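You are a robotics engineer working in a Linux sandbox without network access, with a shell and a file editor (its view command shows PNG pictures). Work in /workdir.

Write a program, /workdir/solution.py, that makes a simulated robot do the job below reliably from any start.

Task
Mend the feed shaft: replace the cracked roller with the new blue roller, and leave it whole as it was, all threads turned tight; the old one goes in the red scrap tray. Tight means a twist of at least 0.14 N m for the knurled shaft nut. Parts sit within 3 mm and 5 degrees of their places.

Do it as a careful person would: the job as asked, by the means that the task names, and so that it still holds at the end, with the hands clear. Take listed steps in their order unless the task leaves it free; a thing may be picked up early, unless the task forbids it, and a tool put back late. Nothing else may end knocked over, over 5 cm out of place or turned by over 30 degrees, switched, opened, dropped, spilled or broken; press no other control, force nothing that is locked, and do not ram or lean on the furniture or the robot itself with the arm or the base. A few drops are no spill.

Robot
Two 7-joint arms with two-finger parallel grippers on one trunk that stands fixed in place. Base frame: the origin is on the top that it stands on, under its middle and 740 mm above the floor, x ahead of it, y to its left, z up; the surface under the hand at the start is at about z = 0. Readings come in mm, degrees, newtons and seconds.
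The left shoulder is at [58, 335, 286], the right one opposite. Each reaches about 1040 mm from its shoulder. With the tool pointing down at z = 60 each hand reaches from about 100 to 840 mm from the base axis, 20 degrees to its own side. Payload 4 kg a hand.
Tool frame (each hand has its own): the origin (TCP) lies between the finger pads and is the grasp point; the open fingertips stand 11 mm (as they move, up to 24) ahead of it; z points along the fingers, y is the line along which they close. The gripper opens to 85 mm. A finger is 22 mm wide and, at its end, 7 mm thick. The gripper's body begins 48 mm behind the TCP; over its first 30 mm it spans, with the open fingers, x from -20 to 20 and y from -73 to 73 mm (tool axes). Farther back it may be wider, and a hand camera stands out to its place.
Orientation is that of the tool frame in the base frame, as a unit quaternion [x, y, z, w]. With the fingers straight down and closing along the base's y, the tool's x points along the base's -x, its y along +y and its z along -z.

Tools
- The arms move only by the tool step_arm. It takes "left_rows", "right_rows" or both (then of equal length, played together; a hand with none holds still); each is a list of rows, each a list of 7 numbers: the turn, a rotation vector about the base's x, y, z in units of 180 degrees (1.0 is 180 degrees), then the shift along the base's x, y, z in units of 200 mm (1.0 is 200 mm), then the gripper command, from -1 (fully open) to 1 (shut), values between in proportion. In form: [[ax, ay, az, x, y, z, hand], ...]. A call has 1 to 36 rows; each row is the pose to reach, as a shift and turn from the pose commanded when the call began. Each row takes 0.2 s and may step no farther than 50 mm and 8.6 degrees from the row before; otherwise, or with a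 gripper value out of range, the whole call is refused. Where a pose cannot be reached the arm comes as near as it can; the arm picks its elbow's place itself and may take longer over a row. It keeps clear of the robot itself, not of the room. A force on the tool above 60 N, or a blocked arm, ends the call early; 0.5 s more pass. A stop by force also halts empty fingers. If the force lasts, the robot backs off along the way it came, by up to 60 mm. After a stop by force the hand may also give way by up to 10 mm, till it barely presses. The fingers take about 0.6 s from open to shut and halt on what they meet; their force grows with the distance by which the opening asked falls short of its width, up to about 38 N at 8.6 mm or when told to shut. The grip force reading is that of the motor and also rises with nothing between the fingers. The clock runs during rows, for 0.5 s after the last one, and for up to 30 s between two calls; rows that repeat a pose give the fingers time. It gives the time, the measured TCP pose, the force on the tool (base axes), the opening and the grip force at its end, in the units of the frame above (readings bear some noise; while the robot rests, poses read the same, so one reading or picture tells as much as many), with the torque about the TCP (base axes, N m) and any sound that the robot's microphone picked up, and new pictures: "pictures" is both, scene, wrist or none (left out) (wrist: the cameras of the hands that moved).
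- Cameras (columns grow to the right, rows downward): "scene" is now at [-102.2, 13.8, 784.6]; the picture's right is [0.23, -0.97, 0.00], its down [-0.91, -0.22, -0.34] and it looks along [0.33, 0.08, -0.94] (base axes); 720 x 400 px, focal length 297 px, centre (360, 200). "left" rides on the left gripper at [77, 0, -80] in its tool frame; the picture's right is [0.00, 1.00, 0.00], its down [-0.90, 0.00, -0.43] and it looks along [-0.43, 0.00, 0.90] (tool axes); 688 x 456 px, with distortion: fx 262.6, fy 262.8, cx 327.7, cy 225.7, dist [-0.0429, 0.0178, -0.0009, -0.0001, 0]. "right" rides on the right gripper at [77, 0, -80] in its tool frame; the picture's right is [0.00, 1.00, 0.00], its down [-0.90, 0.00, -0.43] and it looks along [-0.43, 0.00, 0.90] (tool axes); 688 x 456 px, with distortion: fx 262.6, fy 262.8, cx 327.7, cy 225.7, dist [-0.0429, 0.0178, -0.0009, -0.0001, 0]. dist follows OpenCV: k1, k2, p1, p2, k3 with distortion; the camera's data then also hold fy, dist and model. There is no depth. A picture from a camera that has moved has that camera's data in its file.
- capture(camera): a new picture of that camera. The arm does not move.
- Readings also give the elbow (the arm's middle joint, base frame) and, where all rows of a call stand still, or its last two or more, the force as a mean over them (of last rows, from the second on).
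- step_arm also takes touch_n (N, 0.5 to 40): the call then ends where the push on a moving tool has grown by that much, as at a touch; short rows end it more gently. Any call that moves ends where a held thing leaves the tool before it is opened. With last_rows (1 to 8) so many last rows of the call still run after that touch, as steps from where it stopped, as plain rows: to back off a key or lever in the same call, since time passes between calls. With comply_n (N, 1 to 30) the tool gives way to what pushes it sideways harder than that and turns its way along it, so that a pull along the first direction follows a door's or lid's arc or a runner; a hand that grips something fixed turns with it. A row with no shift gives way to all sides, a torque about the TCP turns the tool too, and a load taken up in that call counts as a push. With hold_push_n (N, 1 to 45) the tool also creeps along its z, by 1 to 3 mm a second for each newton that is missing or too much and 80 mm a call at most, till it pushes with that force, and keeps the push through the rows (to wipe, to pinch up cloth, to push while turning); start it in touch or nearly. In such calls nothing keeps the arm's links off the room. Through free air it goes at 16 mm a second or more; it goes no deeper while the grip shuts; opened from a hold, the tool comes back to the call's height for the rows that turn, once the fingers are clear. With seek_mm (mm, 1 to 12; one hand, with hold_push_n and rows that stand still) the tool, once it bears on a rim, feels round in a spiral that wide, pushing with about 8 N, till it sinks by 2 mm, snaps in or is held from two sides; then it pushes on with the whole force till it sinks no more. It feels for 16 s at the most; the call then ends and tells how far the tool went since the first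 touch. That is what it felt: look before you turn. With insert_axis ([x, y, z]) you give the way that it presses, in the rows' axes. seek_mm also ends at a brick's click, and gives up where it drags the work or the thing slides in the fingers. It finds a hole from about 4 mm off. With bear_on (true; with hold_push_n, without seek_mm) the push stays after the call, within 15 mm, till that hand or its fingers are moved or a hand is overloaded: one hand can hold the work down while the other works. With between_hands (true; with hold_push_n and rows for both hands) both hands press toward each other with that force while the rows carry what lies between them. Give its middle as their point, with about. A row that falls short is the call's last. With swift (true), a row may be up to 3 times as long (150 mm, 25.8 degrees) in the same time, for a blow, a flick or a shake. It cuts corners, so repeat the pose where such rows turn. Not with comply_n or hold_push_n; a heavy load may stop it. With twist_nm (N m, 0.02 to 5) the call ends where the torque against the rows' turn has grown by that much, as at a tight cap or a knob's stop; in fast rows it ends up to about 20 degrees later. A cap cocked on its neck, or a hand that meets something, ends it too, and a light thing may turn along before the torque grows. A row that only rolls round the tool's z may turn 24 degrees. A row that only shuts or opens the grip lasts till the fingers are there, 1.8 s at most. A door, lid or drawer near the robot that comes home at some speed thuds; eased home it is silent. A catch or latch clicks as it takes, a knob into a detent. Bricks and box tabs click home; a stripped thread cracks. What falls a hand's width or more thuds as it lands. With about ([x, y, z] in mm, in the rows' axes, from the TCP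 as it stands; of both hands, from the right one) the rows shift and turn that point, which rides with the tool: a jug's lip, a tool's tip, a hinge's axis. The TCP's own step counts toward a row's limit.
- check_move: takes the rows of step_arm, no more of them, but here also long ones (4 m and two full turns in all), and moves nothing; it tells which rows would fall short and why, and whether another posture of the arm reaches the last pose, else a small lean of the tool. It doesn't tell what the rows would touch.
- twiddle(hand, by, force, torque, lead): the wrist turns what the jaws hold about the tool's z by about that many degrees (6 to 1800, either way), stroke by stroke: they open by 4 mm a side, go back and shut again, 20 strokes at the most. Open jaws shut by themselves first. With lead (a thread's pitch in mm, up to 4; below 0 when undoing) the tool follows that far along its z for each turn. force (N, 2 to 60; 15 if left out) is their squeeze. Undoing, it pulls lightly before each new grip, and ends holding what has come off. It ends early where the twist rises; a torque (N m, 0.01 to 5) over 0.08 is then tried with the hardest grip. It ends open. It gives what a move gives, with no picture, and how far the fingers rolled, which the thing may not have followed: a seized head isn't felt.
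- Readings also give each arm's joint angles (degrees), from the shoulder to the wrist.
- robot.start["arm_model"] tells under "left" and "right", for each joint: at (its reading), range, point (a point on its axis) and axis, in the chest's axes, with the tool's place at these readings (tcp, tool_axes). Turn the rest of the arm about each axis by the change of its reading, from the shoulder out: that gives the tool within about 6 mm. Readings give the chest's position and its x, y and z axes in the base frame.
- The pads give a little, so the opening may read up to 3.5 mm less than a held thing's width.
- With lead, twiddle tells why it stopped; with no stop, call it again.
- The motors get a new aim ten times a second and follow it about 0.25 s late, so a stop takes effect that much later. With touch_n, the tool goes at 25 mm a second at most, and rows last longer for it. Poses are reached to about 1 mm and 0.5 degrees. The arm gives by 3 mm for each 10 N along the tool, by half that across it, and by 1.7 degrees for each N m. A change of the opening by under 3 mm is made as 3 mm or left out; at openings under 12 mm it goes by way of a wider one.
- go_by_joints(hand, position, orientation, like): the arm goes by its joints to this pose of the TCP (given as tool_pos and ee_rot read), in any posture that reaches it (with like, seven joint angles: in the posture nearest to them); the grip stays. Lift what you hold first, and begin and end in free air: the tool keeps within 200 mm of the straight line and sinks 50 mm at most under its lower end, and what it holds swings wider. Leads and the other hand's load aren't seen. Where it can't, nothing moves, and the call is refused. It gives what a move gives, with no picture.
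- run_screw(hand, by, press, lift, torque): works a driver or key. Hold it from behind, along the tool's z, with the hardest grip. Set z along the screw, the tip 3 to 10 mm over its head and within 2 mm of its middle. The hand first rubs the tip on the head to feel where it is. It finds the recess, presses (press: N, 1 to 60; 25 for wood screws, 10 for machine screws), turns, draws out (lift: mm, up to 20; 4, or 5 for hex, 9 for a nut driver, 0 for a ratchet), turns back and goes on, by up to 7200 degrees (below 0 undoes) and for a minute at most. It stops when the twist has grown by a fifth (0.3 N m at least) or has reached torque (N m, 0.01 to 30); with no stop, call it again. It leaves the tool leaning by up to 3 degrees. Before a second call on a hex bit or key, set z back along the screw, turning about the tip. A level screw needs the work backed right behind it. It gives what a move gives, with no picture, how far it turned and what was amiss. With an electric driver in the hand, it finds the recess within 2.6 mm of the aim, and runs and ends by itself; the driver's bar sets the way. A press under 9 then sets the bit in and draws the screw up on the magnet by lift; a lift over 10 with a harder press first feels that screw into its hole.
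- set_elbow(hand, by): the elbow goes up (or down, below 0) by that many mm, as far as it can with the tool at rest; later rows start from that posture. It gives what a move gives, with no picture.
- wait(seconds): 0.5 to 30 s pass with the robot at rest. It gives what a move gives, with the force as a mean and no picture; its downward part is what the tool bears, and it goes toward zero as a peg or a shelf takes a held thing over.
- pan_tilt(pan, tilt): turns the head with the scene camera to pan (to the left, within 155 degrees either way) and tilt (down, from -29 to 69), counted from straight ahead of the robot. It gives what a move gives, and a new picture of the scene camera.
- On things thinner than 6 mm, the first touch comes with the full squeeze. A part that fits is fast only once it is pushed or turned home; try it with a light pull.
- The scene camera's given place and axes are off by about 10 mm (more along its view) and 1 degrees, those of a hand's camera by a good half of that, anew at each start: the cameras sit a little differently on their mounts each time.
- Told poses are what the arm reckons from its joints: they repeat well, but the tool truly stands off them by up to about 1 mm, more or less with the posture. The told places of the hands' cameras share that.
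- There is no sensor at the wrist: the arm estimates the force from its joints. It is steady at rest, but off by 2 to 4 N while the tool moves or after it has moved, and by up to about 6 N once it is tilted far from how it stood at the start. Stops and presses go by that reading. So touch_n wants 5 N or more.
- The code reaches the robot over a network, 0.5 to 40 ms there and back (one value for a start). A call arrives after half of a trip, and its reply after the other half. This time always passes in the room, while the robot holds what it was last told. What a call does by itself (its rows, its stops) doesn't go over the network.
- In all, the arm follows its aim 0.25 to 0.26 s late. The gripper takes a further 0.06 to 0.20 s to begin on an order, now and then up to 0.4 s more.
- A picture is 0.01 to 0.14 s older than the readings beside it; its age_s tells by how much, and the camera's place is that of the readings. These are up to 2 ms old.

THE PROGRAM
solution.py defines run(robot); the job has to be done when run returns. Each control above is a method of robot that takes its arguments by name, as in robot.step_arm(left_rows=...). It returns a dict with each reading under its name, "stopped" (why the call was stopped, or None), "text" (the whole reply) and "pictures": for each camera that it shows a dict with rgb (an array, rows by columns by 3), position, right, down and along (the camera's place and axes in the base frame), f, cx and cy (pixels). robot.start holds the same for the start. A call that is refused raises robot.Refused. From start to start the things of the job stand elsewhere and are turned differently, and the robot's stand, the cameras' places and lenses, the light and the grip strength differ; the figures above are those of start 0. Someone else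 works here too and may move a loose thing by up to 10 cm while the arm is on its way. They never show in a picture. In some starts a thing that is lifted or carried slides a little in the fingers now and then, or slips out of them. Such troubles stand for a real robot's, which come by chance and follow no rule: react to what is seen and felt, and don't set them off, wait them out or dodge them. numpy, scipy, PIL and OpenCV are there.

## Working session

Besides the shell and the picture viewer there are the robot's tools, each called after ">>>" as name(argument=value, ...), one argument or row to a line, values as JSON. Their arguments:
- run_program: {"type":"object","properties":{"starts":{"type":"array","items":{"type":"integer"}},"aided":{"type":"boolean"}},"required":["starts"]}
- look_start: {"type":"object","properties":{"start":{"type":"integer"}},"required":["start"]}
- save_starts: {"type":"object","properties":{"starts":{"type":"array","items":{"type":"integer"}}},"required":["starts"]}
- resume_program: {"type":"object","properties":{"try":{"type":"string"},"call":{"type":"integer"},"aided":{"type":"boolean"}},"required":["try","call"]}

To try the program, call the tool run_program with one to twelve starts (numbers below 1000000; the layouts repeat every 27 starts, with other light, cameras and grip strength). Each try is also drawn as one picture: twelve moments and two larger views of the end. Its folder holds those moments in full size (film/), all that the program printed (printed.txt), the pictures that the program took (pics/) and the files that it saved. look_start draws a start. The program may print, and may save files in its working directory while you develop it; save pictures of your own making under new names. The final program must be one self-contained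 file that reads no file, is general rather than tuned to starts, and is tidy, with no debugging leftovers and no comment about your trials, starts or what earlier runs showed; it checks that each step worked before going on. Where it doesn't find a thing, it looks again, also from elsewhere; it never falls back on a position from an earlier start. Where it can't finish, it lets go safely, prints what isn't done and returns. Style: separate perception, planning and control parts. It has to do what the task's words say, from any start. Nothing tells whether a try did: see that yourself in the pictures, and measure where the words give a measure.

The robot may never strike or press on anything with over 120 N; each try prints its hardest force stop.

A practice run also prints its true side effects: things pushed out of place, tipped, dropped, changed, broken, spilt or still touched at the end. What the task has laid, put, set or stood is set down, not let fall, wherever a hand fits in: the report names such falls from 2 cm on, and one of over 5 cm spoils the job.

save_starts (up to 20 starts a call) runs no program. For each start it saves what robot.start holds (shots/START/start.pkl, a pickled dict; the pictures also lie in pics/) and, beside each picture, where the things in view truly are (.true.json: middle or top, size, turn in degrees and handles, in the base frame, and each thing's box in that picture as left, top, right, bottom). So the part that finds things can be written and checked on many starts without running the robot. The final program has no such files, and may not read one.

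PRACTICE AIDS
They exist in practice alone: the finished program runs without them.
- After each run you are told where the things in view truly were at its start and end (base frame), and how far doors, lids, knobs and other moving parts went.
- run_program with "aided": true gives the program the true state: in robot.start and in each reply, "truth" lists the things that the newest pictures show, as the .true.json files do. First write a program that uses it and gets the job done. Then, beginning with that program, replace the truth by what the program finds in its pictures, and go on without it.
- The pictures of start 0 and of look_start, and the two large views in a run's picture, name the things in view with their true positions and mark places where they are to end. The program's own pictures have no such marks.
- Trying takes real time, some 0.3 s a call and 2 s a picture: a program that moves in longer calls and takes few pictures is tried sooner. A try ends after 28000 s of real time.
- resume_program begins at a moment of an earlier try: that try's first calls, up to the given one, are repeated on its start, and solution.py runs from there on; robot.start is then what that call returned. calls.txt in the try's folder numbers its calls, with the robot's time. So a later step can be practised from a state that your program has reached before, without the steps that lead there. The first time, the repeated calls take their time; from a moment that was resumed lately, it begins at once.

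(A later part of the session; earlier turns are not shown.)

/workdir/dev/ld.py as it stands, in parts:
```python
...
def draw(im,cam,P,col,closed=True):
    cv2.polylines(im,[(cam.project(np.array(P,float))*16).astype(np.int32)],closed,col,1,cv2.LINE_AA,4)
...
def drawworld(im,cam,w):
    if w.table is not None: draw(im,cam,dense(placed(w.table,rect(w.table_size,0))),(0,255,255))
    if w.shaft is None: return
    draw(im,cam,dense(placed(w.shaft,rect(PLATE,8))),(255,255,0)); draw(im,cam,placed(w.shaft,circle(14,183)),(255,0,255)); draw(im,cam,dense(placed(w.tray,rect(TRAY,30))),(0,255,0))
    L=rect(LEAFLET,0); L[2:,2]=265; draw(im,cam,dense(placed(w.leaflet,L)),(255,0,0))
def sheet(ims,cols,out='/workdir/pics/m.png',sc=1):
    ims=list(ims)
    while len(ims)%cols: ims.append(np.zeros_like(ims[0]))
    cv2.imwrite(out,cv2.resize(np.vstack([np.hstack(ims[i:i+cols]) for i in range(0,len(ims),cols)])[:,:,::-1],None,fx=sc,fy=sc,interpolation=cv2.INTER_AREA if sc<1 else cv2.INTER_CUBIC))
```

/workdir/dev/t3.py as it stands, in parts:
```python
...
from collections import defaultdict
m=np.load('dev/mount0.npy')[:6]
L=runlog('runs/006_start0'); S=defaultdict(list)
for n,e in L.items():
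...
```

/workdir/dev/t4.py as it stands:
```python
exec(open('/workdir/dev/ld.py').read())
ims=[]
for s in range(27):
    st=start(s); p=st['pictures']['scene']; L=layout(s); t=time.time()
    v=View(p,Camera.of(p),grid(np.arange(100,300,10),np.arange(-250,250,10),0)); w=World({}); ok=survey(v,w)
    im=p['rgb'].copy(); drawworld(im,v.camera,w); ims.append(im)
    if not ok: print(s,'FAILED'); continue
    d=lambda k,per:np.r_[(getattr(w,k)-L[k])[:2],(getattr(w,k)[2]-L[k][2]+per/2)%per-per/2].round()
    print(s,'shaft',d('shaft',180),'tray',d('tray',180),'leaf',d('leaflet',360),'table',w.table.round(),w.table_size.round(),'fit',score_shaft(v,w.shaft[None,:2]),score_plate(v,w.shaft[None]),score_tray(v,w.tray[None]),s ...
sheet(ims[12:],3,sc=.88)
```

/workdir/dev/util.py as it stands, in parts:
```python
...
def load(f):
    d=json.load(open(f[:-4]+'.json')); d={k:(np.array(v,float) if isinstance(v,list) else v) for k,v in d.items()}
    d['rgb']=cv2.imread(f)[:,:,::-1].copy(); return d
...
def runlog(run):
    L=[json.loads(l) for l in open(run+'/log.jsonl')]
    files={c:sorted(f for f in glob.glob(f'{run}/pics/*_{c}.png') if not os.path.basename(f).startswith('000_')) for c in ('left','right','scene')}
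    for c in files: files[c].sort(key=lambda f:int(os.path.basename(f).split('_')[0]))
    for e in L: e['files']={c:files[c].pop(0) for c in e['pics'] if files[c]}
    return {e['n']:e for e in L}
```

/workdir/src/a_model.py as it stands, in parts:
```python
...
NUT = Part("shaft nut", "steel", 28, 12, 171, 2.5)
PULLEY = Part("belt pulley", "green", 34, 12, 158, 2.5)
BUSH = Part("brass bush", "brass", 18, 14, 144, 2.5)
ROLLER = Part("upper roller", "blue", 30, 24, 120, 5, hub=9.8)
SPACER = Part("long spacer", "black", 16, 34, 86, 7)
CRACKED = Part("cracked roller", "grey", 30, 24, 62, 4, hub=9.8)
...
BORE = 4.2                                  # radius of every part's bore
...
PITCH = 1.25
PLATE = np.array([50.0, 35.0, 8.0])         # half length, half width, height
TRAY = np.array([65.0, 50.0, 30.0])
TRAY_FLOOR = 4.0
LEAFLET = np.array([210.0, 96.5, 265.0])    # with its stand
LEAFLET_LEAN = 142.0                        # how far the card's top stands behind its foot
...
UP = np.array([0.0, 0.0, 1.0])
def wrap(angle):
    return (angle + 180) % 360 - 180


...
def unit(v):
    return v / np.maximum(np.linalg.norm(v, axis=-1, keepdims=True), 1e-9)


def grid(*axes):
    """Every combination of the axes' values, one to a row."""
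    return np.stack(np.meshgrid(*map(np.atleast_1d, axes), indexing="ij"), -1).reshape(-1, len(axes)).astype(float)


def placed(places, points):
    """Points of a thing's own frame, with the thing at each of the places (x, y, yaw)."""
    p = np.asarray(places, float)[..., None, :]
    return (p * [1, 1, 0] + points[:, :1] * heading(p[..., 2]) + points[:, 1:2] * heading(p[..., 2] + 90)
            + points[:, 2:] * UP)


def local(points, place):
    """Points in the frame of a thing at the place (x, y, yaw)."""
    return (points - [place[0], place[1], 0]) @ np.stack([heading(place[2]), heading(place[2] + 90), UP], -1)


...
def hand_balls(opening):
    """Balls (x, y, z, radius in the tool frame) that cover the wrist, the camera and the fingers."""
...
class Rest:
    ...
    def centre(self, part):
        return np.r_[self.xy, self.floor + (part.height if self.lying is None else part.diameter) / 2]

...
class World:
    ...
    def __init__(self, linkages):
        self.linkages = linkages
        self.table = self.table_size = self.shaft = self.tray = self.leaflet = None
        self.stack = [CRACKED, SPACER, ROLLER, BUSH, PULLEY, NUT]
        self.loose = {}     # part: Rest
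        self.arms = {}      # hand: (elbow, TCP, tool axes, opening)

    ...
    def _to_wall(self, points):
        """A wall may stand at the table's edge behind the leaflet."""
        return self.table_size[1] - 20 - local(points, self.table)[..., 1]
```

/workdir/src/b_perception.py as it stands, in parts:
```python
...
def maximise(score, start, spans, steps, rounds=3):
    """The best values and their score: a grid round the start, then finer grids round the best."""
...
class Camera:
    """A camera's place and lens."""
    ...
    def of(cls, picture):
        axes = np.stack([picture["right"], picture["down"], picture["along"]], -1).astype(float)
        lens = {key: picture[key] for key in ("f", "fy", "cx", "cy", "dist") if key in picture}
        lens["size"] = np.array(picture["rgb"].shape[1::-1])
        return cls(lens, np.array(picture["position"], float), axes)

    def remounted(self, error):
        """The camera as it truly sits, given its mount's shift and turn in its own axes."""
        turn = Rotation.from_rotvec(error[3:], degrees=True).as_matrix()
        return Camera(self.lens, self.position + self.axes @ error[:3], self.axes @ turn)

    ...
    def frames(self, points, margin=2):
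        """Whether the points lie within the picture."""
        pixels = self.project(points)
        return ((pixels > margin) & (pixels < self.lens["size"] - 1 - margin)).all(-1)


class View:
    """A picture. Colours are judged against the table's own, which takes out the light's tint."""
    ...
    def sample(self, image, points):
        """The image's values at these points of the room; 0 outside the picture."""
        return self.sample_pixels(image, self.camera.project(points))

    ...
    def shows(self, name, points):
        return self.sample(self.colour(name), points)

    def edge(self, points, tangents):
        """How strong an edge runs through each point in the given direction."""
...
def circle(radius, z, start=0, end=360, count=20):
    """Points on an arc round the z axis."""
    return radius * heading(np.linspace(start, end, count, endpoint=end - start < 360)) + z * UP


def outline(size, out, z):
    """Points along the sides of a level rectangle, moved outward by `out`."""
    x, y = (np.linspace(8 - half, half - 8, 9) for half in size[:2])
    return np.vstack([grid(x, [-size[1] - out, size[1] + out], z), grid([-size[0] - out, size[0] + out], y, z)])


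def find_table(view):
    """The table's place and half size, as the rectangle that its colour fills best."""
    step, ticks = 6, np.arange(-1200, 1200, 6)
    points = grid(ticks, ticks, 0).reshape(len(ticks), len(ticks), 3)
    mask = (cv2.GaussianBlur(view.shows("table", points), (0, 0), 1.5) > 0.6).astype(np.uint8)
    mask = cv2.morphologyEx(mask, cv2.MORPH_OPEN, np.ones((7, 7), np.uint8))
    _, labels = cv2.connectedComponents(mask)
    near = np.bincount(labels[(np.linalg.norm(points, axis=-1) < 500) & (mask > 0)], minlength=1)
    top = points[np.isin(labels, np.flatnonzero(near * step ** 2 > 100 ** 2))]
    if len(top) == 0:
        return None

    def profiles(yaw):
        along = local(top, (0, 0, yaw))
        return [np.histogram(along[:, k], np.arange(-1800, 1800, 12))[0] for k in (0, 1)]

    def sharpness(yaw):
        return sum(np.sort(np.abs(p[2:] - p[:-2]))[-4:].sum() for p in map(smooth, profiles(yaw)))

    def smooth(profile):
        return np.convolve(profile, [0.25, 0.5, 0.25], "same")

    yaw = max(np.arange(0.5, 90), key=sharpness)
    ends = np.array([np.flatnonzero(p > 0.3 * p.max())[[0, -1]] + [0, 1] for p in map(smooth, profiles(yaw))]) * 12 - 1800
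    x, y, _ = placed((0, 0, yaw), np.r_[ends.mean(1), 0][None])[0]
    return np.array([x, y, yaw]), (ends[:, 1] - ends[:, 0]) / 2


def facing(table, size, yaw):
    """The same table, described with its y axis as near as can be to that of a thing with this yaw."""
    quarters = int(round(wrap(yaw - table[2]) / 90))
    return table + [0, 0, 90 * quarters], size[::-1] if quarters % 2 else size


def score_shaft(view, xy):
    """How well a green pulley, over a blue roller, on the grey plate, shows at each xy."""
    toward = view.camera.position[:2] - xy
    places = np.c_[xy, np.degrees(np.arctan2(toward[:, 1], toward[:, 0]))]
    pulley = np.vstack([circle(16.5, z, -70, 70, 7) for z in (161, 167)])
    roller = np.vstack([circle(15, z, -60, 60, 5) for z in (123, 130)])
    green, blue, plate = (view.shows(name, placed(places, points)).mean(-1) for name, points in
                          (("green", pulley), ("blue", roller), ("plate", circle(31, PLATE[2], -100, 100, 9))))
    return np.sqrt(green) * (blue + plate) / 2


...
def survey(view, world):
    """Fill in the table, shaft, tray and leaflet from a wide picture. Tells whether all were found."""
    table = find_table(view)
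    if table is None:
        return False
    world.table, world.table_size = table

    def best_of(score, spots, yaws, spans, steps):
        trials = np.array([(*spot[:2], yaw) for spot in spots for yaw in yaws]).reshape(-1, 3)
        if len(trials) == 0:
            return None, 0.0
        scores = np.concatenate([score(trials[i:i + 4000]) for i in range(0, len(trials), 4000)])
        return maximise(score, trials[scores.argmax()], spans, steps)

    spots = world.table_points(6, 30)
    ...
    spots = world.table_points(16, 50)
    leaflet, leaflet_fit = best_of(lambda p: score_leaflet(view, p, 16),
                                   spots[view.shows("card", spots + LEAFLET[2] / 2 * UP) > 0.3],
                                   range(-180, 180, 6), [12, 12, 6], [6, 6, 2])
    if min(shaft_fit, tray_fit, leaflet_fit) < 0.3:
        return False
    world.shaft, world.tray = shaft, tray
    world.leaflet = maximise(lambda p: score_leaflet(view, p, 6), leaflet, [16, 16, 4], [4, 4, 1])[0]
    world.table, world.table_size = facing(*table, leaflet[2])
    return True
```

View /workdir/pics/m.png

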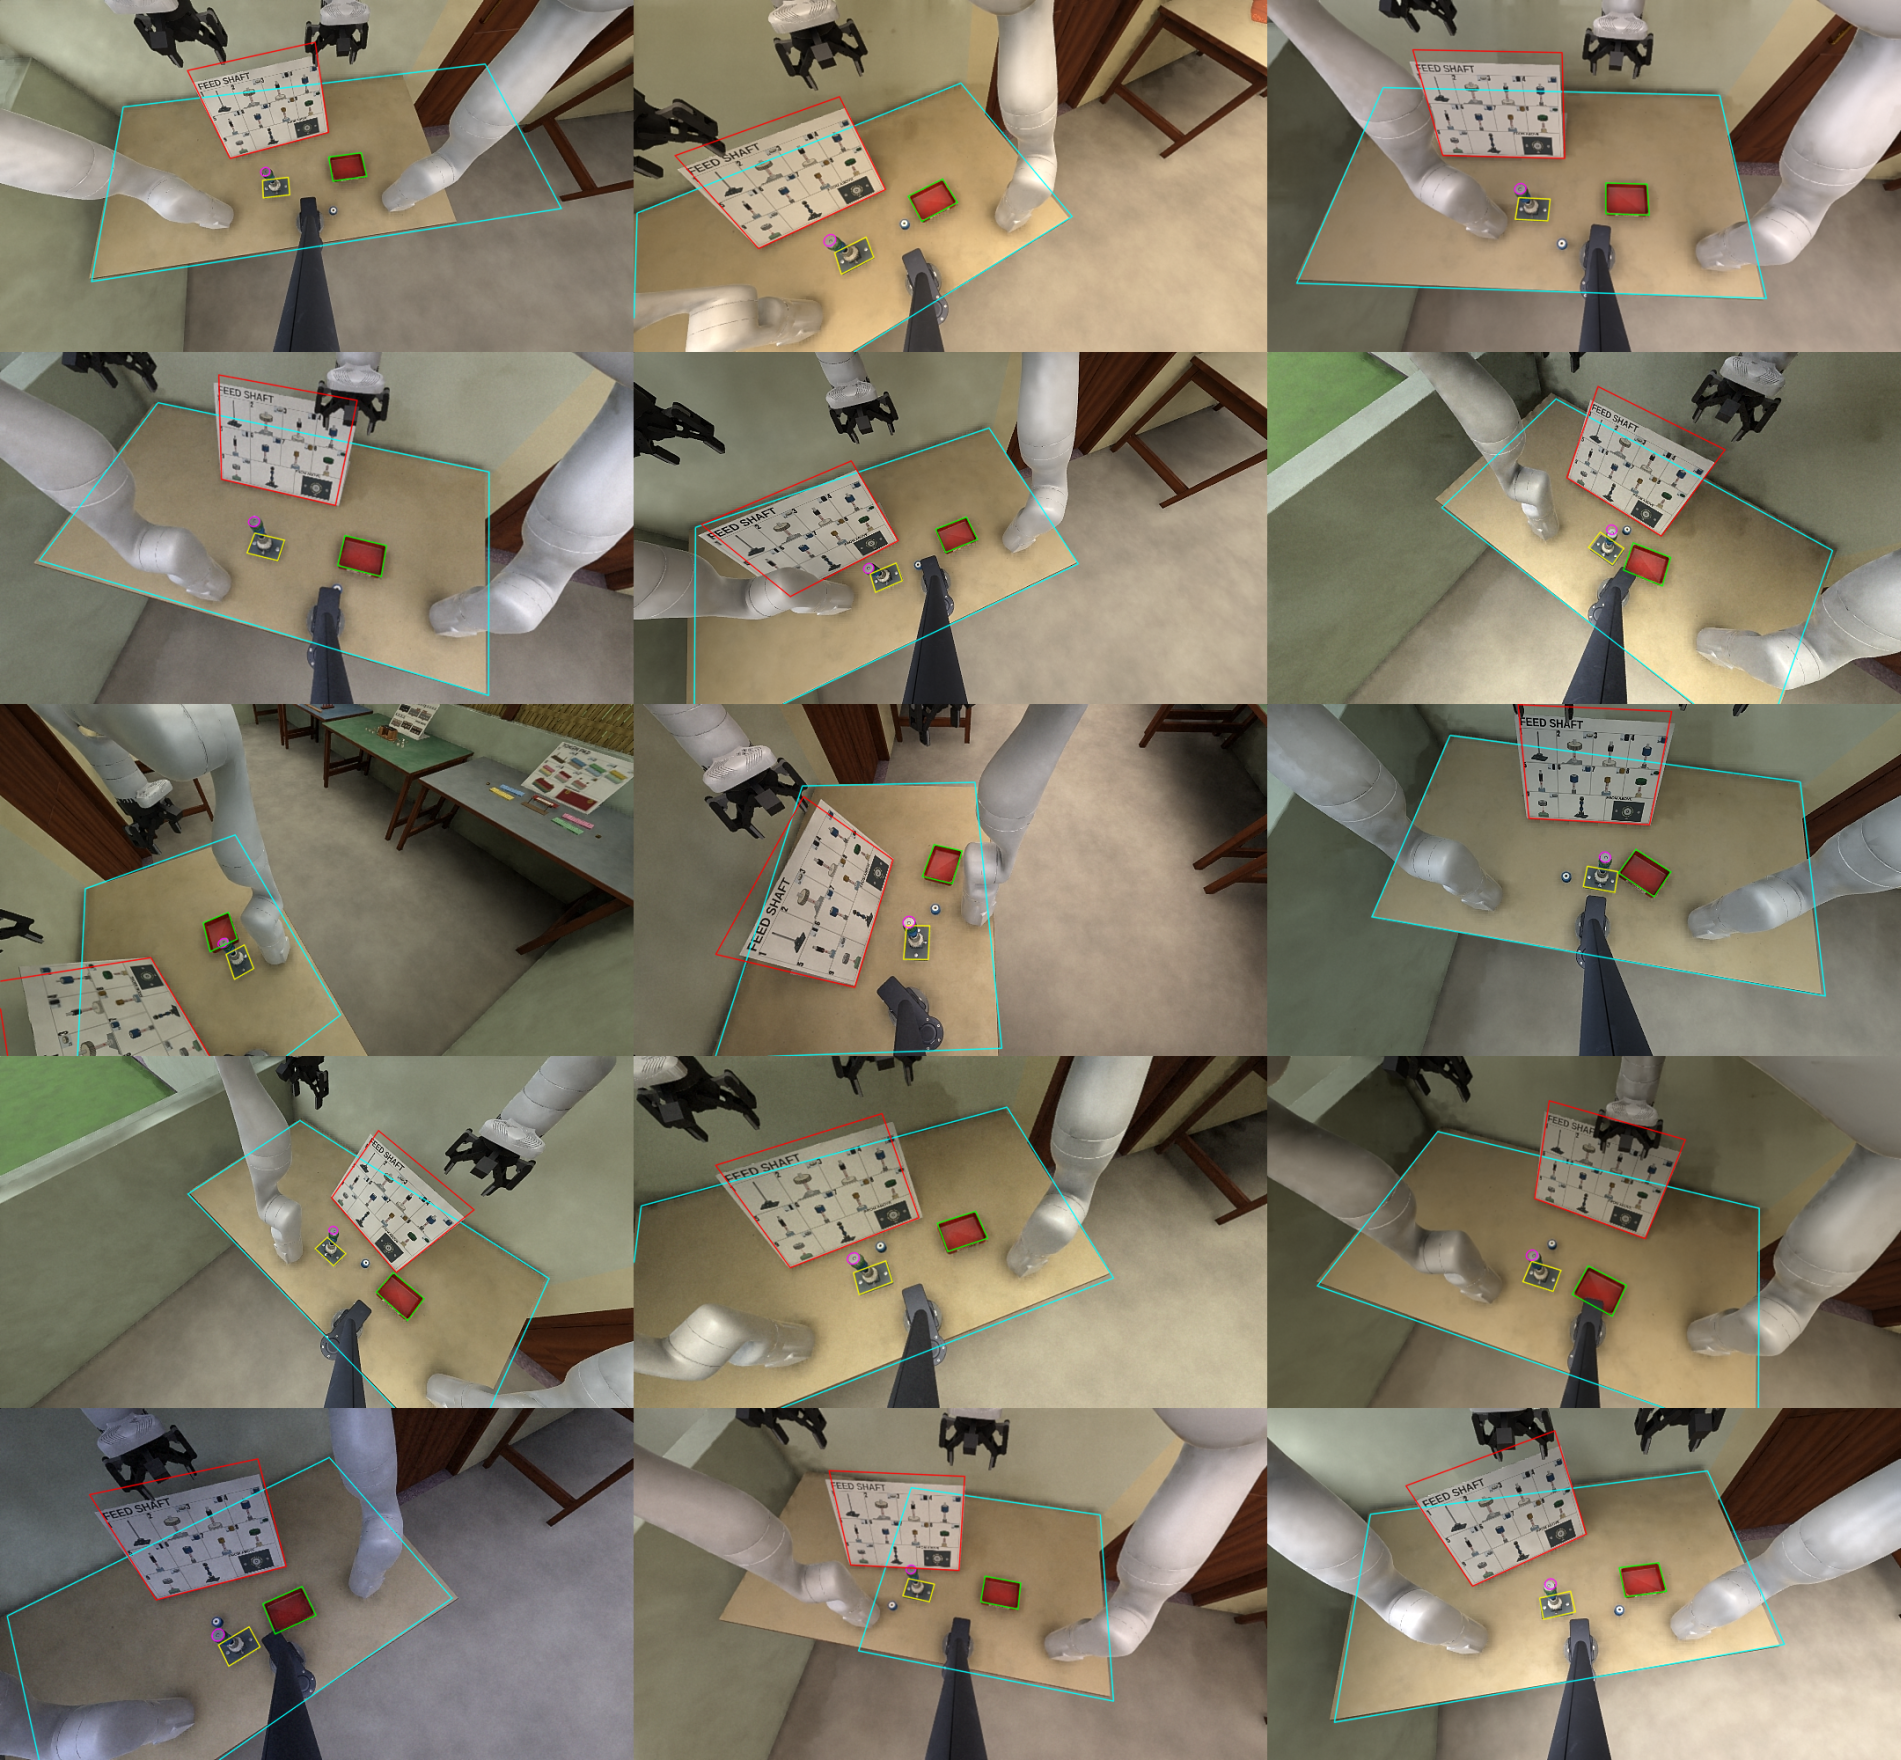

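```bash
cd /workdir && python3 - <<'E'
p='src/a_model.py'; s=open(p).read()
s=s.replace("PLATE = np.array([50.0, 35.0, 8.0])         # half length, half width, height\n","TABLE = np.array([655.0, 355.0])            # half length, half width\nPLATE = np.array([50.0, 35.0, 8.0])         # the same, and the height\n")
s=s.replace("self.table = self.table_size = self.shaft","self.table = self.shaft").replace("self.table_size","TABLE")
s=s.replace('''        """A wall may stand at the table's edge behind the leaflet."""
        return TABLE[1] - 20 - local(points, self.table)[..., 1]''','''        """Walls may stand at the table's ends and at its edge behind the leaflet."""
        p = local(points, self.table)
        return np.minimum(TABLE[0] - np.abs(p[..., 0]), TABLE[1] - p[..., 1]) - 10''')
open(p,'w').write(s)
p='src/b_perception.py'; s=open(p).read()
a=s.index("def find_table"); b=s.index("def score_shaft")
s=s[:a]+'''def score_table(view, places, margin):
    inner, outer = (view.shows("table", placed(places, outline(TABLE + out, 0, 0, 24))) for out in (-margin, margin))
    filling = placed(places, grid(np.linspace(-0.9, 0.9, 9) * TABLE[0], np.linspace(-0.85, 0.85, 5) * TABLE[1], 0))
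    return (inner - outer).mean(-1) + view.shows("table", filling).mean(-1)


'''+s[b:]
s=s.replace('''def outline(size, out, z):
    """Points along the sides of a level rectangle, moved outward by `out`."""
    x, y = (np.linspace(8 - half, half - 8, 9) for half in size[:2])''','''def outline(size, out, z, count=9):
    """Points along the sides of a level rectangle, moved outward by `out`."""
    x, y = (np.linspace(8 - half, half - 8, count) for half in size[:2])''')
s=s.replace('''    table = find_table(view)
    if table is None:
        return False
    world.table, world.table_size = table
''','''    table = maximise(lambda p: score_table(view, p, 40), (250, 0, 0), (300, 420, 90), (50, 60, 6), 2)[0]
    world.table = maximise(lambda p: score_table(view, p, 12), table, (40, 40, 4), (10, 10, 1), 2)[0]
''')
s=s.replace('''    world.table, world.table_size = facing(*table, leaflet[2])
''','''    world.table[2] += 180 * (abs(wrap(leaflet[2] - world.table[2])) > 90)
''')
s+='''

def part_points(view, centres, axes, points):
    """A part's own points at each centre: x faces the camera, and z leaves the end that the camera sees."""
    toward = view.camera.position - centres
    up = axes * np.where((toward * axes).sum(-1, keepdims=True) < 0, -1, 1)
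    front = unit(toward - up * (toward * up).sum(-1, keepdims=True))
    return centres[:, None] + points @ np.stack([front, np.cross(up, front), up], -2)


def score_colours(view, part, centres, axes=UP):
    """How well the part's colour fills its shape at each centre, and stops at its outline and its hub."""
    radius, half = part.diameter / 2, part.height / 2
    margin = max(2.0, 2 * np.linalg.norm(view.camera.position - centres.mean(0)) / view.camera.lens["f"])

    def share(points):
        points = part_points(view, centres, axes, points)
        free = view.sample(view.free, points)
        return view.shows(part.colour, points) * free, free

    face = circle((max(part.hub, BORE) + radius) / 2, half, count=12)
    side = np.vstack([circle(radius, z * half, -55, 55, 5) for z in (-0.6, 0, 0.6)])
    body, free = share({"steel": face, "black": side}.get(part.colour, np.vstack([face, side])))
    flanks = grid(0, [-radius - margin, radius + margin], np.array([-0.6, 0, 0.6]) * half)
    around = np.c_[np.minimum(*(share(circle(radius + margin, z * (half + margin / 2), count=16))[0] for z in (1, -1))),
                   share(flanks)[0]]
    score = body.sum(-1) / np.maximum(free.sum(-1), 0.6 * free.shape[-1]) - around.mean(-1)
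    core = part_points(view, centres, axes, circle(BORE / 3, half, count=4))
    if part.colour == "black":
        return score
    return score - 0.4 * view.shows(part.colour, core).mean(-1)


def score_edges(view, part, centres, axes=UP):
    """How strong the edges of the part's bore, hub, rim, foot and flanks are at each centre."""
    radius, half = part.diameter / 2 - 0.5, part.height / 2

    def strength(points, tangents):
        at, ahead = (part_points(view, centres, axes, p) for p in (points, points + tangents))
        return (view.edge(at, ahead - at) * view.sample(view.free, at)).mean(-1)

    def ring(r, z, *arc):
        points = circle(r, z, *arc)
        return strength(points, np.cross(UP, points) / r)

    found = [ring(BORE, half), ring(radius, half), ring(radius, -half, -70, 70, 9) / 2,
             strength(grid(0, [-radius, radius], np.linspace(-0.7, 0.7, 4) * half), UP) / 2]
    return sum(found) + (ring(part.hub, half) if part.hub else 0)


def fit_part(view, part, centre, directions, span, axis=UP):
    """The part's centre within `span` of a guess along the directions, and how well its colours fit there."""
    directions = np.array(directions, float)

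    def score(colour_weight):
        def at(offsets):
            centres = centre + offsets @ directions
            return colour_weight * score_colours(view, part, centres, axis) + score_edges(view, part, centres, axis)
        return at

    ones = np.ones(len(directions))
    offset = maximise(score(2.0), 0 * ones, span * ones, 1.2 * ones, 1)[0]
    found = centre + maximise(score(0.3), offset, 2 * ones, 0.5 * ones, 3)[0] @ directions
    return found, score_colours(view, part, found[None], axis)[0]
'''
open(p,'w').write(s)
p='dev/ld.py'; s=open(p).read()
s=s.replace("w.table_size","TABLE").replace("L[2:,2]=265;","L[2:,2]=265; L[2:,1]=LEAFLET_LEAN-LEAFLET[1];")
s+='''
NAMES={'knurled shaft nut':NUT,'belt pulley':PULLEY,'brass bush':BUSH,'blue roller':ROLLER,'long spacer':SPACER,'cracked roller':CRACKED}
def fingers_of(rep,hand):
    R=Rotation.from_quat(rep[hand+'_ee_rot']).as_matrix(); b=hand_balls(rep[hand+'_grip_width'])[10:]
    return np.c_[rep[hand+'_tool_pos']+b[:,:3]@R.T,b[:,3]]
def drawpart(im,v,part,c,axis=UP,col=(255,0,255)):
    for P,cl in ((circle(part.diameter/2,part.height/2,count=40),True),(circle(BORE,part.height/2),True),(circle(part.diameter/2,-part.height/2,-80,80),False)):
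        draw(im,v.camera,part_points(v,np.array(c,float)[None],axis,P)[0],col,cl)
'''
open(p,'w').write(s)
E
sed -i 's/,w.table_size.round()//' dev/t4.py; python3 dev/t4.py | cut -c1-110
cat > dev/t6.py <<'E'
exec(open('/workdir/dev/ld.py').read())
L=util.runlog('runs/006_start0'); m=np.load('dev/mount0.npy')[:6]
TP=grid(np.arange(-50,350,15),np.arange(-300,300,15),0); ims=[]
for n,e in L.items():
    if 'right' not in e['files'] or 'right_ee_rot' not in e['reply'] or n<45: continue
    p=util.load(e['files']['right']); v=View(p,Camera.of(p).remounted(m),TP,fingers_of(e['reply'],'right')); im=p['rgb'].copy(); out=[]
    for t in e['reply']['truth']:
        if t['name'] not in NAMES: continue
        part=NAMES[t['name']]; c=np.array(t['centre'],float); d=np.linalg.norm(c-v.camera.position)
        if d>260 or not v.camera.frames(c,30): continue
        if c[2]<25: c[2]=part.height/2+(4 if part is CRACKED else 0)
        t0=time.time(); f,s=fit_part(v,part,c+[3,-2,0],[[1,0,0],[0,1,0]],8); drawpart(im,v,part,f)
        out.append(f'{part.name[:10]} z{c[2]:.0f} d{d:.0f} {(f-c)[:2].round(1)} c{s:.2f} e{score_edges(v,part,f[None])[0]:.2f}')
    print(n,' | '.join(out))
    im[v.free<.5,0]+=40; cv2.putText(im,str(n),(5,20),0,.7,(255,255,0),2); ims.append(im)
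sheet(ims[-24:],4,sc=.7)
E
python3 dev/t6.py
```

```text
0 shaft [ 9. 14.  1.] tray [ 8. 14.  0.] leaf [12. 17.  0.] table [290. 160. -85.] fit [0.74] [0.88] [1.] [0.9
1 shaft [-8. -4.  0.] tray [-3. -7.  2.] leaf [-5.  3.  1.] table [280. 167. 267.] fit [0.48] [0.75] [1.] [0.8
2 shaft [ 2. 12. -3.] tray [4. 9. 0.] leaf [ 7. 11.  1.] table [297. 147. 266.] fit [0.71] [0.74] [0.98] [1.] 
3 shaft [12. 37. -1.] tray [13. 32. -1.] leaf [23. 35.  0.] table [277. 190. -83.] fit [0.59] [0.82] [1.] [0.7
4 shaft [ 1. -5. -0.] tray [  3. -11.  -1.] leaf [ 5. -6.  0.] table [283. 140. -85.] fit [0.59] [0.82] [0.99]
5 shaft [-3. -6. -5.] tray [-9.  4. -1.] leaf [-7.  1.  0.] table [257.  43. 265.] fit [0.43] [0.49] [0.83] [0
6 shaft [1. 0. 1.] tray [-0.  5. -1.] leaf [0. 4. 1.] table [247.  90. -86.] fit [0.66] [0.55] [0.97] [0.93] 0
7 shaft [-10.   5.  -1.] tray [-16.  10.   0.] leaf [-16.   5.  -0.] table [253. 180. -88.] fit [0.7] [0.56] [
8 shaft [ 2. -1.  0.] tray [-0. -2.  0.] leaf [ 3. -2.  0.] table [197. 143. -92.] fit [0.42] [0.58] [0.99] [1
9 shaft [25. -6. -2.] tray [18. -2. -1.] leaf [ 23. -10.   0.] table [303.  80. -91.] fit [0.56] [0.62] [0.97]
10 shaft [-1. -9. -3.] tray [ -8. -15.  -2.] leaf [ -2. -16.   0.] table [297. 147. -93.] fit [0.57] [0.63] [0
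11 shaft [ 2. 16.  0.] tray [-2. 16.  1.] leaf [ 0. 15.  0.] table [313. 113. 264.] fit [0.64] [0.72] [0.98] [
12 shaft [-17.  12.  -1.] tray [-17.  21.   1.] leaf [-20.  15.  -0.] table [250. 143. -87.] fit [0.52] [0.62]
13 shaft [15. -4. -2.] tray [11. -3. -0.] leaf [16. -4. -0.] table [307. 100. -88.] fit [0.64] [0.56] [0.92] [
14 shaft [ -3. -13.  -1.] tray [ -4. -12.   1.] leaf [ -7. -15.   2.] table [240. 207. -83.] fit [0.64] [0.59]
15 shaft [-12.   9.   2.] tray [-9.  2.  1.] leaf [-5. 19.  1.] table [303. 180. 265.] fit [0.63] [0.86] [1.] 
16 shaft [ 3.  4. -0.] tray [ 5. -5. -1.] leaf [5. 2. 2.] table [200. 157. -83.] fit [0.55] [0.8] [0.99] [0.81
17 shaft [ 4. 13.  0.] tray [-3. 11. -1.] leaf [-2.  7. -0.] table [240. 120. -90.] fit [0.16] [0.43] [0.84] [
18 shaft [14.  8. -1.] tray [17.  5. -1.] leaf [25.  6.  1.] table [ 297. -187.  -45.] fit [0.62] [0.81] [0.83
19 shaft [-6. -5.  1.] tray [-10.  -1.   1.] leaf [-9. -2.  0.] table [ 460. -310.  -46.] fit [0.62] [0.53] [0
20 shaft [ 8.  2. -1.] tray [ 9.  1. -0.] leaf [15.  6.  1.] table [283.  17. -91.] fit [0.71] [0.77] [1.] [0.
21 shaft [ 3. 17. -2.] tray [-3. 16. -2.] leaf [ 3. 12. -0.] table [293. 240. -91.] fit [0.68] [0.76] [1.] [1.
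22 shaft [15. 22.  1.] tray [14. 13. -1.] leaf [20. 29.  1.] table [263. 120. -85.] fit [0.54] [0.66] [0.9] [0
23 shaft [-16.  28.   1.] tray [-15.  29.   1.] leaf [-17.  34.   1.] table [240. 200. 266.] fit [0.59] [0.61]
24 shaft [ -9. -14.  -1.] tray [-11. -10.   0.] leaf [-12. -14.  -0.] table [227.  80. 267.] fit [0.46] [0.8] 
25 shaft [-7.  2. -2.] tray [-11.  -1.  -2.] leaf [-8.  0. -0.] table [290. 163. -92.] fit [0.54] [0.63] [0.99
26 shaft [ 4. -2.  6.] tray [ 2. 12.  0.] leaf [-1.  5.  1.] table [263. 100. -84.] fit [0.5] [0.47] [0.95] [0
45 shaft nut z6 d163 [-1.   0.8] c1.00 e2.44
47 long space z103 d216 [-0.8 -0.2] c0.16 e0.78 | upper roll z132 d189 [1.2 0.4] c0.43 e1.08 | brass bush z151 d171 [-6.2 -2.3] c0.00 e0.75 | belt pulle z164 d160 [-0.1 -0.2] c0.71 e1.24 | cracked ro z74 d243 [-4.8  5.2] c0.23 e0.95
49 long space z103 d172 [-0.3  0.4] c0.29 e0.73 | upper roll z132 d147 [-0.1  0.1] c0.66 e1.09 | brass bush z151 d131 [12.5 -0.4] c0.00 e0.84 | belt pulle z164 d120 [0.1 0.6] c0.79 e1.10 | cracked ro z74 d199 [-7.2  4.6] c0.31 e0.92
50 long space z103 d172 [-0.2  0.8] c0.37 e0.70 | upper roll z132 d147 [-0.2  0.1] c0.66 e1.06 | brass bush z151 d131 [12.8  0.1] c0.00 e0.82 | belt pulle z164 d120 [0.2 0.2] c0.77 e0.83 | cracked ro z74 d199 [3.4 1.5] c0.11 e1.15
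52 long space z103 d236 [-3.3 -2.3] c0.00 e0.85 | upper roll z132 d208 [-1.4 -0. ] c0.81 e1.54 | brass bush z151 d191 [-4.8 -1.1] c0.81 e1.42 | belt pulle z231 d121 [-0.7 -0.1] c0.50 e1.15
54 belt pulle z6 d121 [-8.1 -3.5] c0.64 e0.78 | shaft nut z6 d132 [-1.3  0.5] c1.00 e2.10
56 belt pulle z6 d121 [-0.3  0.2] c0.53 e1.31 | shaft nut z6 d123 [-0.4  0.4] c1.00 e1.92
57 belt pulle z6 d163 [-0.7  0.4] c0.38 e1.38 | shaft nut z6 d165 [-0.8 -0.2] c1.00 e2.26
59 long space z103 d217 [-0.9 -0.3] c0.18 e0.80 | upper roll z132 d190 [-0.2  0.1] c0.75 e1.53 | brass bush z151 d172 [-5.  -1.4] c0.80 e1.31 | cracked ro z74 d244 [-3.8  6.2] c0.21 e0.91
61 long space z103 d160 [-0.3  0.2] c0.41 e0.69 | upper roll z132 d135 [-0.2  0.1] c0.82 e1.32 | brass bush z151 d120 [0.2 0.1] c0.82 e1.38 | belt pulle z6 d243 [-1.1  0.1] c0.43 e1.04 | cracked ro z74 d187 [-5.5 -0.8] c0.32 e0.78
62 long space z103 d161 [-0.6  0.1] c0.46 e0.68 | upper roll z132 d136 [-0.5  0.1] c0.86 e0.88 | brass bush z151 d120 [0.  0.1] c0.77 e0.79 | belt pulle z6 d244 [-1.1  0.2] c0.41 e1.03 | cracked ro z74 d187 [-5.6 -0.9] c0.31 e0.77
64 long space z103 d236 [-3.   1.5] c0.00 e0.92 | upper roll z132 d209 [-0.6 -0. ] c0.88 e1.89 | brass bush z232 d120 [-0.2 -0.7] c0.55 e1.34
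66 brass bush z7 d120 [-8.1 -2.9] c0.59 e0.96 | belt pulle z6 d134 [-1.   0.8] c0.57 e1.27 | shaft nut z6 d161 [-1.4  1.3] c1.00 e2.30
68 brass bush z7 d121 [-0.3  0.5] c0.73 e1.92 | belt pulle z6 d125 [-0.7  0.2] c0.64 e1.19
69 brass bush z7 d162 [-0.  -0.2] c0.69 e2.05 | belt pulle z6 d166 [-0.8 -0.7] c0.48 e1.25 | shaft nut z6 d188 [-0.6 -1.2] c1.00 e2.29
71 long space z103 d220 [-2.8 -1.9] c0.00 e0.89 | upper roll z132 d193 [-0.7  0.3] c0.89 e1.90 | cracked ro z74 d248 [-5.6  6.9] c0.37 e0.98
73 upper roll z12 d255 [-1.6  0.5] c0.81 e2.41 | long space z103 d142 [0.  0.3] c0.55 e0.66 | upper roll z132 d118 [0.1 0.2] c0.90 e1.58 | brass bush z7 d233 [-1.2  0.8] c0.65 e1.20 | belt pulle z6 d223 [-1.3  0.6] c0.48 e1.06 | cracked ro z74 d168 [-2.7  0.5] c0.18 e0.85
74 upper roll z12 d255 [-1.6  0.1] c0.80 e2.62 | long space z103 d142 [-0.3  0.2] c0.55 e0.65 | upper roll z132 d118 [-0.8 -0.2] c0.89 e1.09 | brass bush z7 d232 [-1.3  0.7] c0.52 e1.20 | belt pulle z6 d223 [-1.2  0.4] c0.38 e1.06 | cracked ro z74 d168 [-6.7  2.2] c0.36 e0.77
76 long space z103 d239 [-1.1 -0.4] c0.58 e1.18 | upper roll z237 d118 [-0.2  0.2] c0.95 e1.69
78 upper roll z12 d119 [-8.1 -2.8] c0.85 e1.16 | brass bush z7 d135 [-0.3  0.3] c0.60 e1.94 | belt pulle z6 d164 [-0.7  0.5] c0.54 e1.57
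80 upper roll z12 d118 [ 0.1 -0.3] c0.94 e2.23 | brass bush z7 d126 [ 0.3 -0. ] c0.69 e1.82 | belt pulle z6 d156 [-0.1 -0.2] c0.54 e1.31
81 upper roll z12 d161 [-0.4  0.6] c0.89 e2.46 | brass bush z7 d169 [-0.2  1. ] c0.59 e1.90 | belt pulle z6 d192 [-0.6  1. ] c0.47 e1.40 | cracked ro z74 d214 [1.4 0.8] c0.16 e0.82
83 long space z103 d196 [-0.6  0.9] c0.83 e1.19 | cracked ro z74 d221 [-0.8  1. ] c0.27 e1.04
85 upper roll z12 d233 [-2.8 -9. ] c0.00 e0.84 | long space z103 d117 [-0.4 -0.1] c0.97 e1.15 | shaft nut z6 d193 [-1.6  1.2] c1.00 e1.84 | cracked ro z74 d131 [ 2.1 -1.4] c0.42 e1.01
86 upper roll z12 d233 [-2.6 -8.9] c0.00 e0.94 | long space z103 d117 [-0.6  0.3] c0.90 e0.79 | shaft nut z6 d193 [-1.7  1.3] c1.00 e1.85 | cracked ro z74 d131 [ 3.  -1.7] c0.41 e0.99
88 long space z242 d118 [-0.9  0.4] c1.00 e1.27 | cracked ro z74 d239 [-1.6  0.7] c-0.21 e1.62
90 long space z29 d118 [-1.2 -0.3] c0.96 e1.37 | upper roll z12 d87 [-1.4 -0.4] c0.99 e1.75 | brass bush z7 d137 [-1.2  1.2] c0.96 e1.87 | belt pulle z6 d192 [-1.8  2.8] c0.60 e1.34 | cracked ro z74 d211 [5.  7.9] c0.00 e0.00
92 long space z17 d118 [-0.6 -0.5] c0.94 e1.56 | upper roll z12 d79 [-0.9 -0.6] c0.90 e1.53 | brass bush z7 d130 [-0.8  0.8] c0.77 e1.78 | cracked ro z74 d211 [ -8.  -12.4] c-0.07 e0.07
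93 long space z17 d145 [ 0.2 -1. ] c0.99 e1.54 | upper roll z12 d117 [-0.9 -0.9] c0.92 e1.92 | brass bush z7 d159 [-0.7 -0.3] c0.83 e1.83 | belt pulle z6 d208 [-0.9  0.2] c0.60 e1.39 | cracked ro z74 d215 [12.9  9.1] c0.17 e0.05
95 cracked ro z74 d218 [12.2 -8.6] c0.21 e1.08
97 upper roll z12 d219 [ 7.5 -1.7] c0.00 e0.83 | cracked ro z74 d118 [-1.7  0.6] c-0.05 e1.73
98 upper roll z12 d219 [ 8.4 -1.9] c0.00 e0.83 | cracked ro z74 d118 [-1.6  0.8] c-0.10 e1.32
100 cracked ro z237 d118 [-0.8  0.2] c0.15 e1.65
102 cracked ro z28 d118 [0.3 0.7] c0.32 e1.80
104 cracked ro z16 d119 [0.  0.7] c0.33 e2.46
105 cracked ro z16 d144 [-0.   1.1] c0.41 e2.33
109 upper roll z12 d146 [ 0.2 -0.3] c1.00 e2.08
111 upper roll z12 d118 [-0.5 -0. ] c0.86 e1.86
112 upper roll z12 d118 [ 0.2 -0.9] c0.80 e1.41
114 upper roll z238 d118 [ 0.4 -0.5] c0.62 e1.24
115 upper roll z199 d118 [-0.3 -0.2] c0.66 e1.21
117 upper roll z181 d118 [ 0.1 -1.1] c0.67 e1.27
122 long space z17 d145 [-0.9  0.1] c0.99 e1.54 | upper roll z12 d117 [-1.   0.1] c0.97 e1.99 | brass bush z7 d158 [-0.7  1.4] c0.67 e1.83 | belt pulle z6 d208 [-0.9  2.7] c0.60 e1.38
124 long space z17 d118 [-0.5 -0.5] c0.96 e1.54 | upper roll z12 d78 [-0.9 -0.7] c0.92 e1.52 | brass bush z7 d129 [-0.6  0.7] c0.70 e1.81
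125 long space z17 d117 [-1.4  0. ] c1.00 e1.18 | upper roll z12 d78 [-0.9 -0.7] c0.91 e1.55 | brass bush z7 d129 [-0.7  0.6] c0.92 e1.82
127 upper roll z181 d152 [-1.2  0.1] c0.88 e2.46 | long space z242 d117 [-0.9 -0. ] c1.00 e1.29
128 upper roll z181 d131 [-1.5  0.4] c0.79 e1.08 | long space z210 d117 [-0.8 -0.5] c1.00 e1.19
131 upper roll z74 d130 [ 1.5 -1.1] c0.82 e1.12 | long space z103 d117 [-0.   0.1] c0.99 e0.78
135 upper roll z74 d214 [0.4 0.1] c0.50 e0.72 | upper roll z12 d160 [-1.  -0.4] c0.89 e2.45 | brass bush z7 d168 [-0.8  0.3] c0.59 e1.89 | belt pulle z6 d192 [-1.1  0.5] c0.51 e1.41
137 upper roll z12 d119 [0.2 0.5] c0.94 e2.26 | brass bush z7 d127 [0.3 0.8] c0.72 e1.84 | belt pulle z6 d157 [-0.1  0.8] c0.53 e1.34 | cracked ro z16 d251 [8.2 0.2] c0.03 e0.56
138 upper roll z12 d119 [-0.4 -0.2] c0.93 e1.79 | brass bush z7 d127 [-0.   0.1] c0.66 e1.92 | belt pulle z6 d157 [-0.4 -0. ] c0.54 e1.43 | cracked ro z16 d251 [6.3 2.6] c0.07 e0.94
140 long space z103 d239 [-0.9  0.2] c0.64 e1.11 | upper roll z237 d119 [-0.3 -0.4] c0.91 e1.67
141 upper roll z74 d230 [-1.3  0.2] c0.73 e1.40 | long space z103 d203 [-1.1  0. ] c0.71 e1.16 | upper roll z199 d119 [0.2 0. ] c0.90 e1.67
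143 upper roll z74 d168 [-0.5  0.4] c0.82 e1.25 | long space z103 d143 [-0.1 -0.5] c0.57 e0.61 | upper roll z132 d119 [0.2 0.2] c0.86 e1.12 | brass bush z7 d233 [-1.   0.8] c0.57 e1.17 | belt pulle z6 d223 [-1.2  0.7] c0.47 e1.04
147 brass bush z7 d163 [-1.3  0.5] c0.72 e2.08 | belt pulle z6 d167 [-1.8  1. ] c0.50 e1.28 | shaft nut z6 d189 [-1.7  1.1] c1.00 e2.32
149 brass bush z7 d120 [-0.3  0.5] c0.68 e1.93 | belt pulle z6 d125 [-0.9  0.7] c0.62 e1.17
150 brass bush z7 d120 [-0.6 -0. ] c0.50 e1.25 | belt pulle z6 d125 [-0.8  0.7] c0.57 e1.22
152 long space z103 d237 [10.2 -1. ] c0.02 e0.91 | upper roll z132 d209 [-0.2  0.5] c0.81 e1.83 | brass bush z233 d120 [-0.1 -0.7] c0.53 e1.27
153 upper roll z74 d228 [-1.1  0.1] c0.25 e1.32 | long space z103 d200 [-0.5  0.1] c0.23 e0.74 | upper roll z132 d174 [-0.6 -0.1] c0.85 e1.87 | brass bush z195 d119 [-0.4  0.1] c0.49 e1.27
155 upper roll z74 d210 [2.9 1.6] c0.26 e1.26 | long space z103 d183 [-0.2  0.3] c0.25 e0.73 | upper roll z132 d157 [-0.4  0.1] c0.80 e1.74 | brass bush z176 d119 [-0.5 -0.3] c0.88 e1.25
159 belt pulle z6 d163 [-0.7  1. ] c0.38 e1.35 | shaft nut z6 d165 [-0.9  0.7] c1.00 e2.29
161 belt pulle z6 d121 [-0.3 -0. ] c0.58 e1.30 | shaft nut z6 d123 [-0.7  0.3] c1.00 e1.94
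162 belt pulle z6 d121 [-0.5 -0.2] c0.69 e1.05 | shaft nut z6 d123 [-0.6  0.3] c1.00 e1.97
164 long space z103 d236 [-1.4  0.4] c0.02 e0.84 | upper roll z132 d209 [-0.4  0.4] c0.76 e1.76 | brass bush z176 d168 [-0.5  0.1] c0.83 e1.75 | belt pulle z231 d121 [-0.3  0.2] c0.42 e1.14
165 upper roll z74 d228 [-0.9 -0. ] c0.24 e1.31 | long space z103 d201 [-0.4  0.1] c0.23 e0.75 | upper roll z132 d174 [-0.2 -0. ] c0.76 e1.70 | brass bush z176 d136 [11.6  3.9] c0.00 e0.95 | belt pulle z193 d121 [-0.1 -0.3] c0.51 e1.19
168 upper roll z74 d199 [3.4 1.6] c0.31 e1.27 | long space z103 d173 [-0.4  0.1] c0.29 e0.76 | upper roll z132 d147 [0.5 0.2] c0.64 e1.07 | brass bush z151 d130 [12.1  0.3] c0.00 e0.81 | belt pulle z164 d120 [ 0.5 -0.6] c0.76 e0.82
172 shaft nut z6 d163 [-0.7  0.5] c1.00 e2.44
174 shaft nut z6 d121 [-0.5  0.3] c1.00 e2.28
175 shaft nut z6 d121 [-0.4 -0. ] c1.00 e1.89
177 long space z103 d235 [10.5 -0.9] c0.00 e0.94 | upper roll z132 d208 [9.2 0.8] c0.44 e1.10 | brass bush z151 d189 [11.6  7.2] c0.00 e0.84 | belt pulle z164 d178 [-5.5 -2.3] c0.82 e1.10 | shaft nut z230 d121 [-1.1 -0.5] c0.91 e1.82
178 upper roll z74 d227 [-0.7  0.2] c0.27 e1.33 | long space z103 d200 [-0.3  0.5] c0.22 e0.69 | upper roll z132 d173 [ 0.  -0.2] c0.51 e1.04 | brass bush z151 d156 [11.7 -0. ] c0.00 e0.75 | belt pulle z164 d145 [-0.3 -0.5] c0.58 e1.05 | shaft nut z192 d121 [-0.8  0.1] c1.00 e1.94
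```

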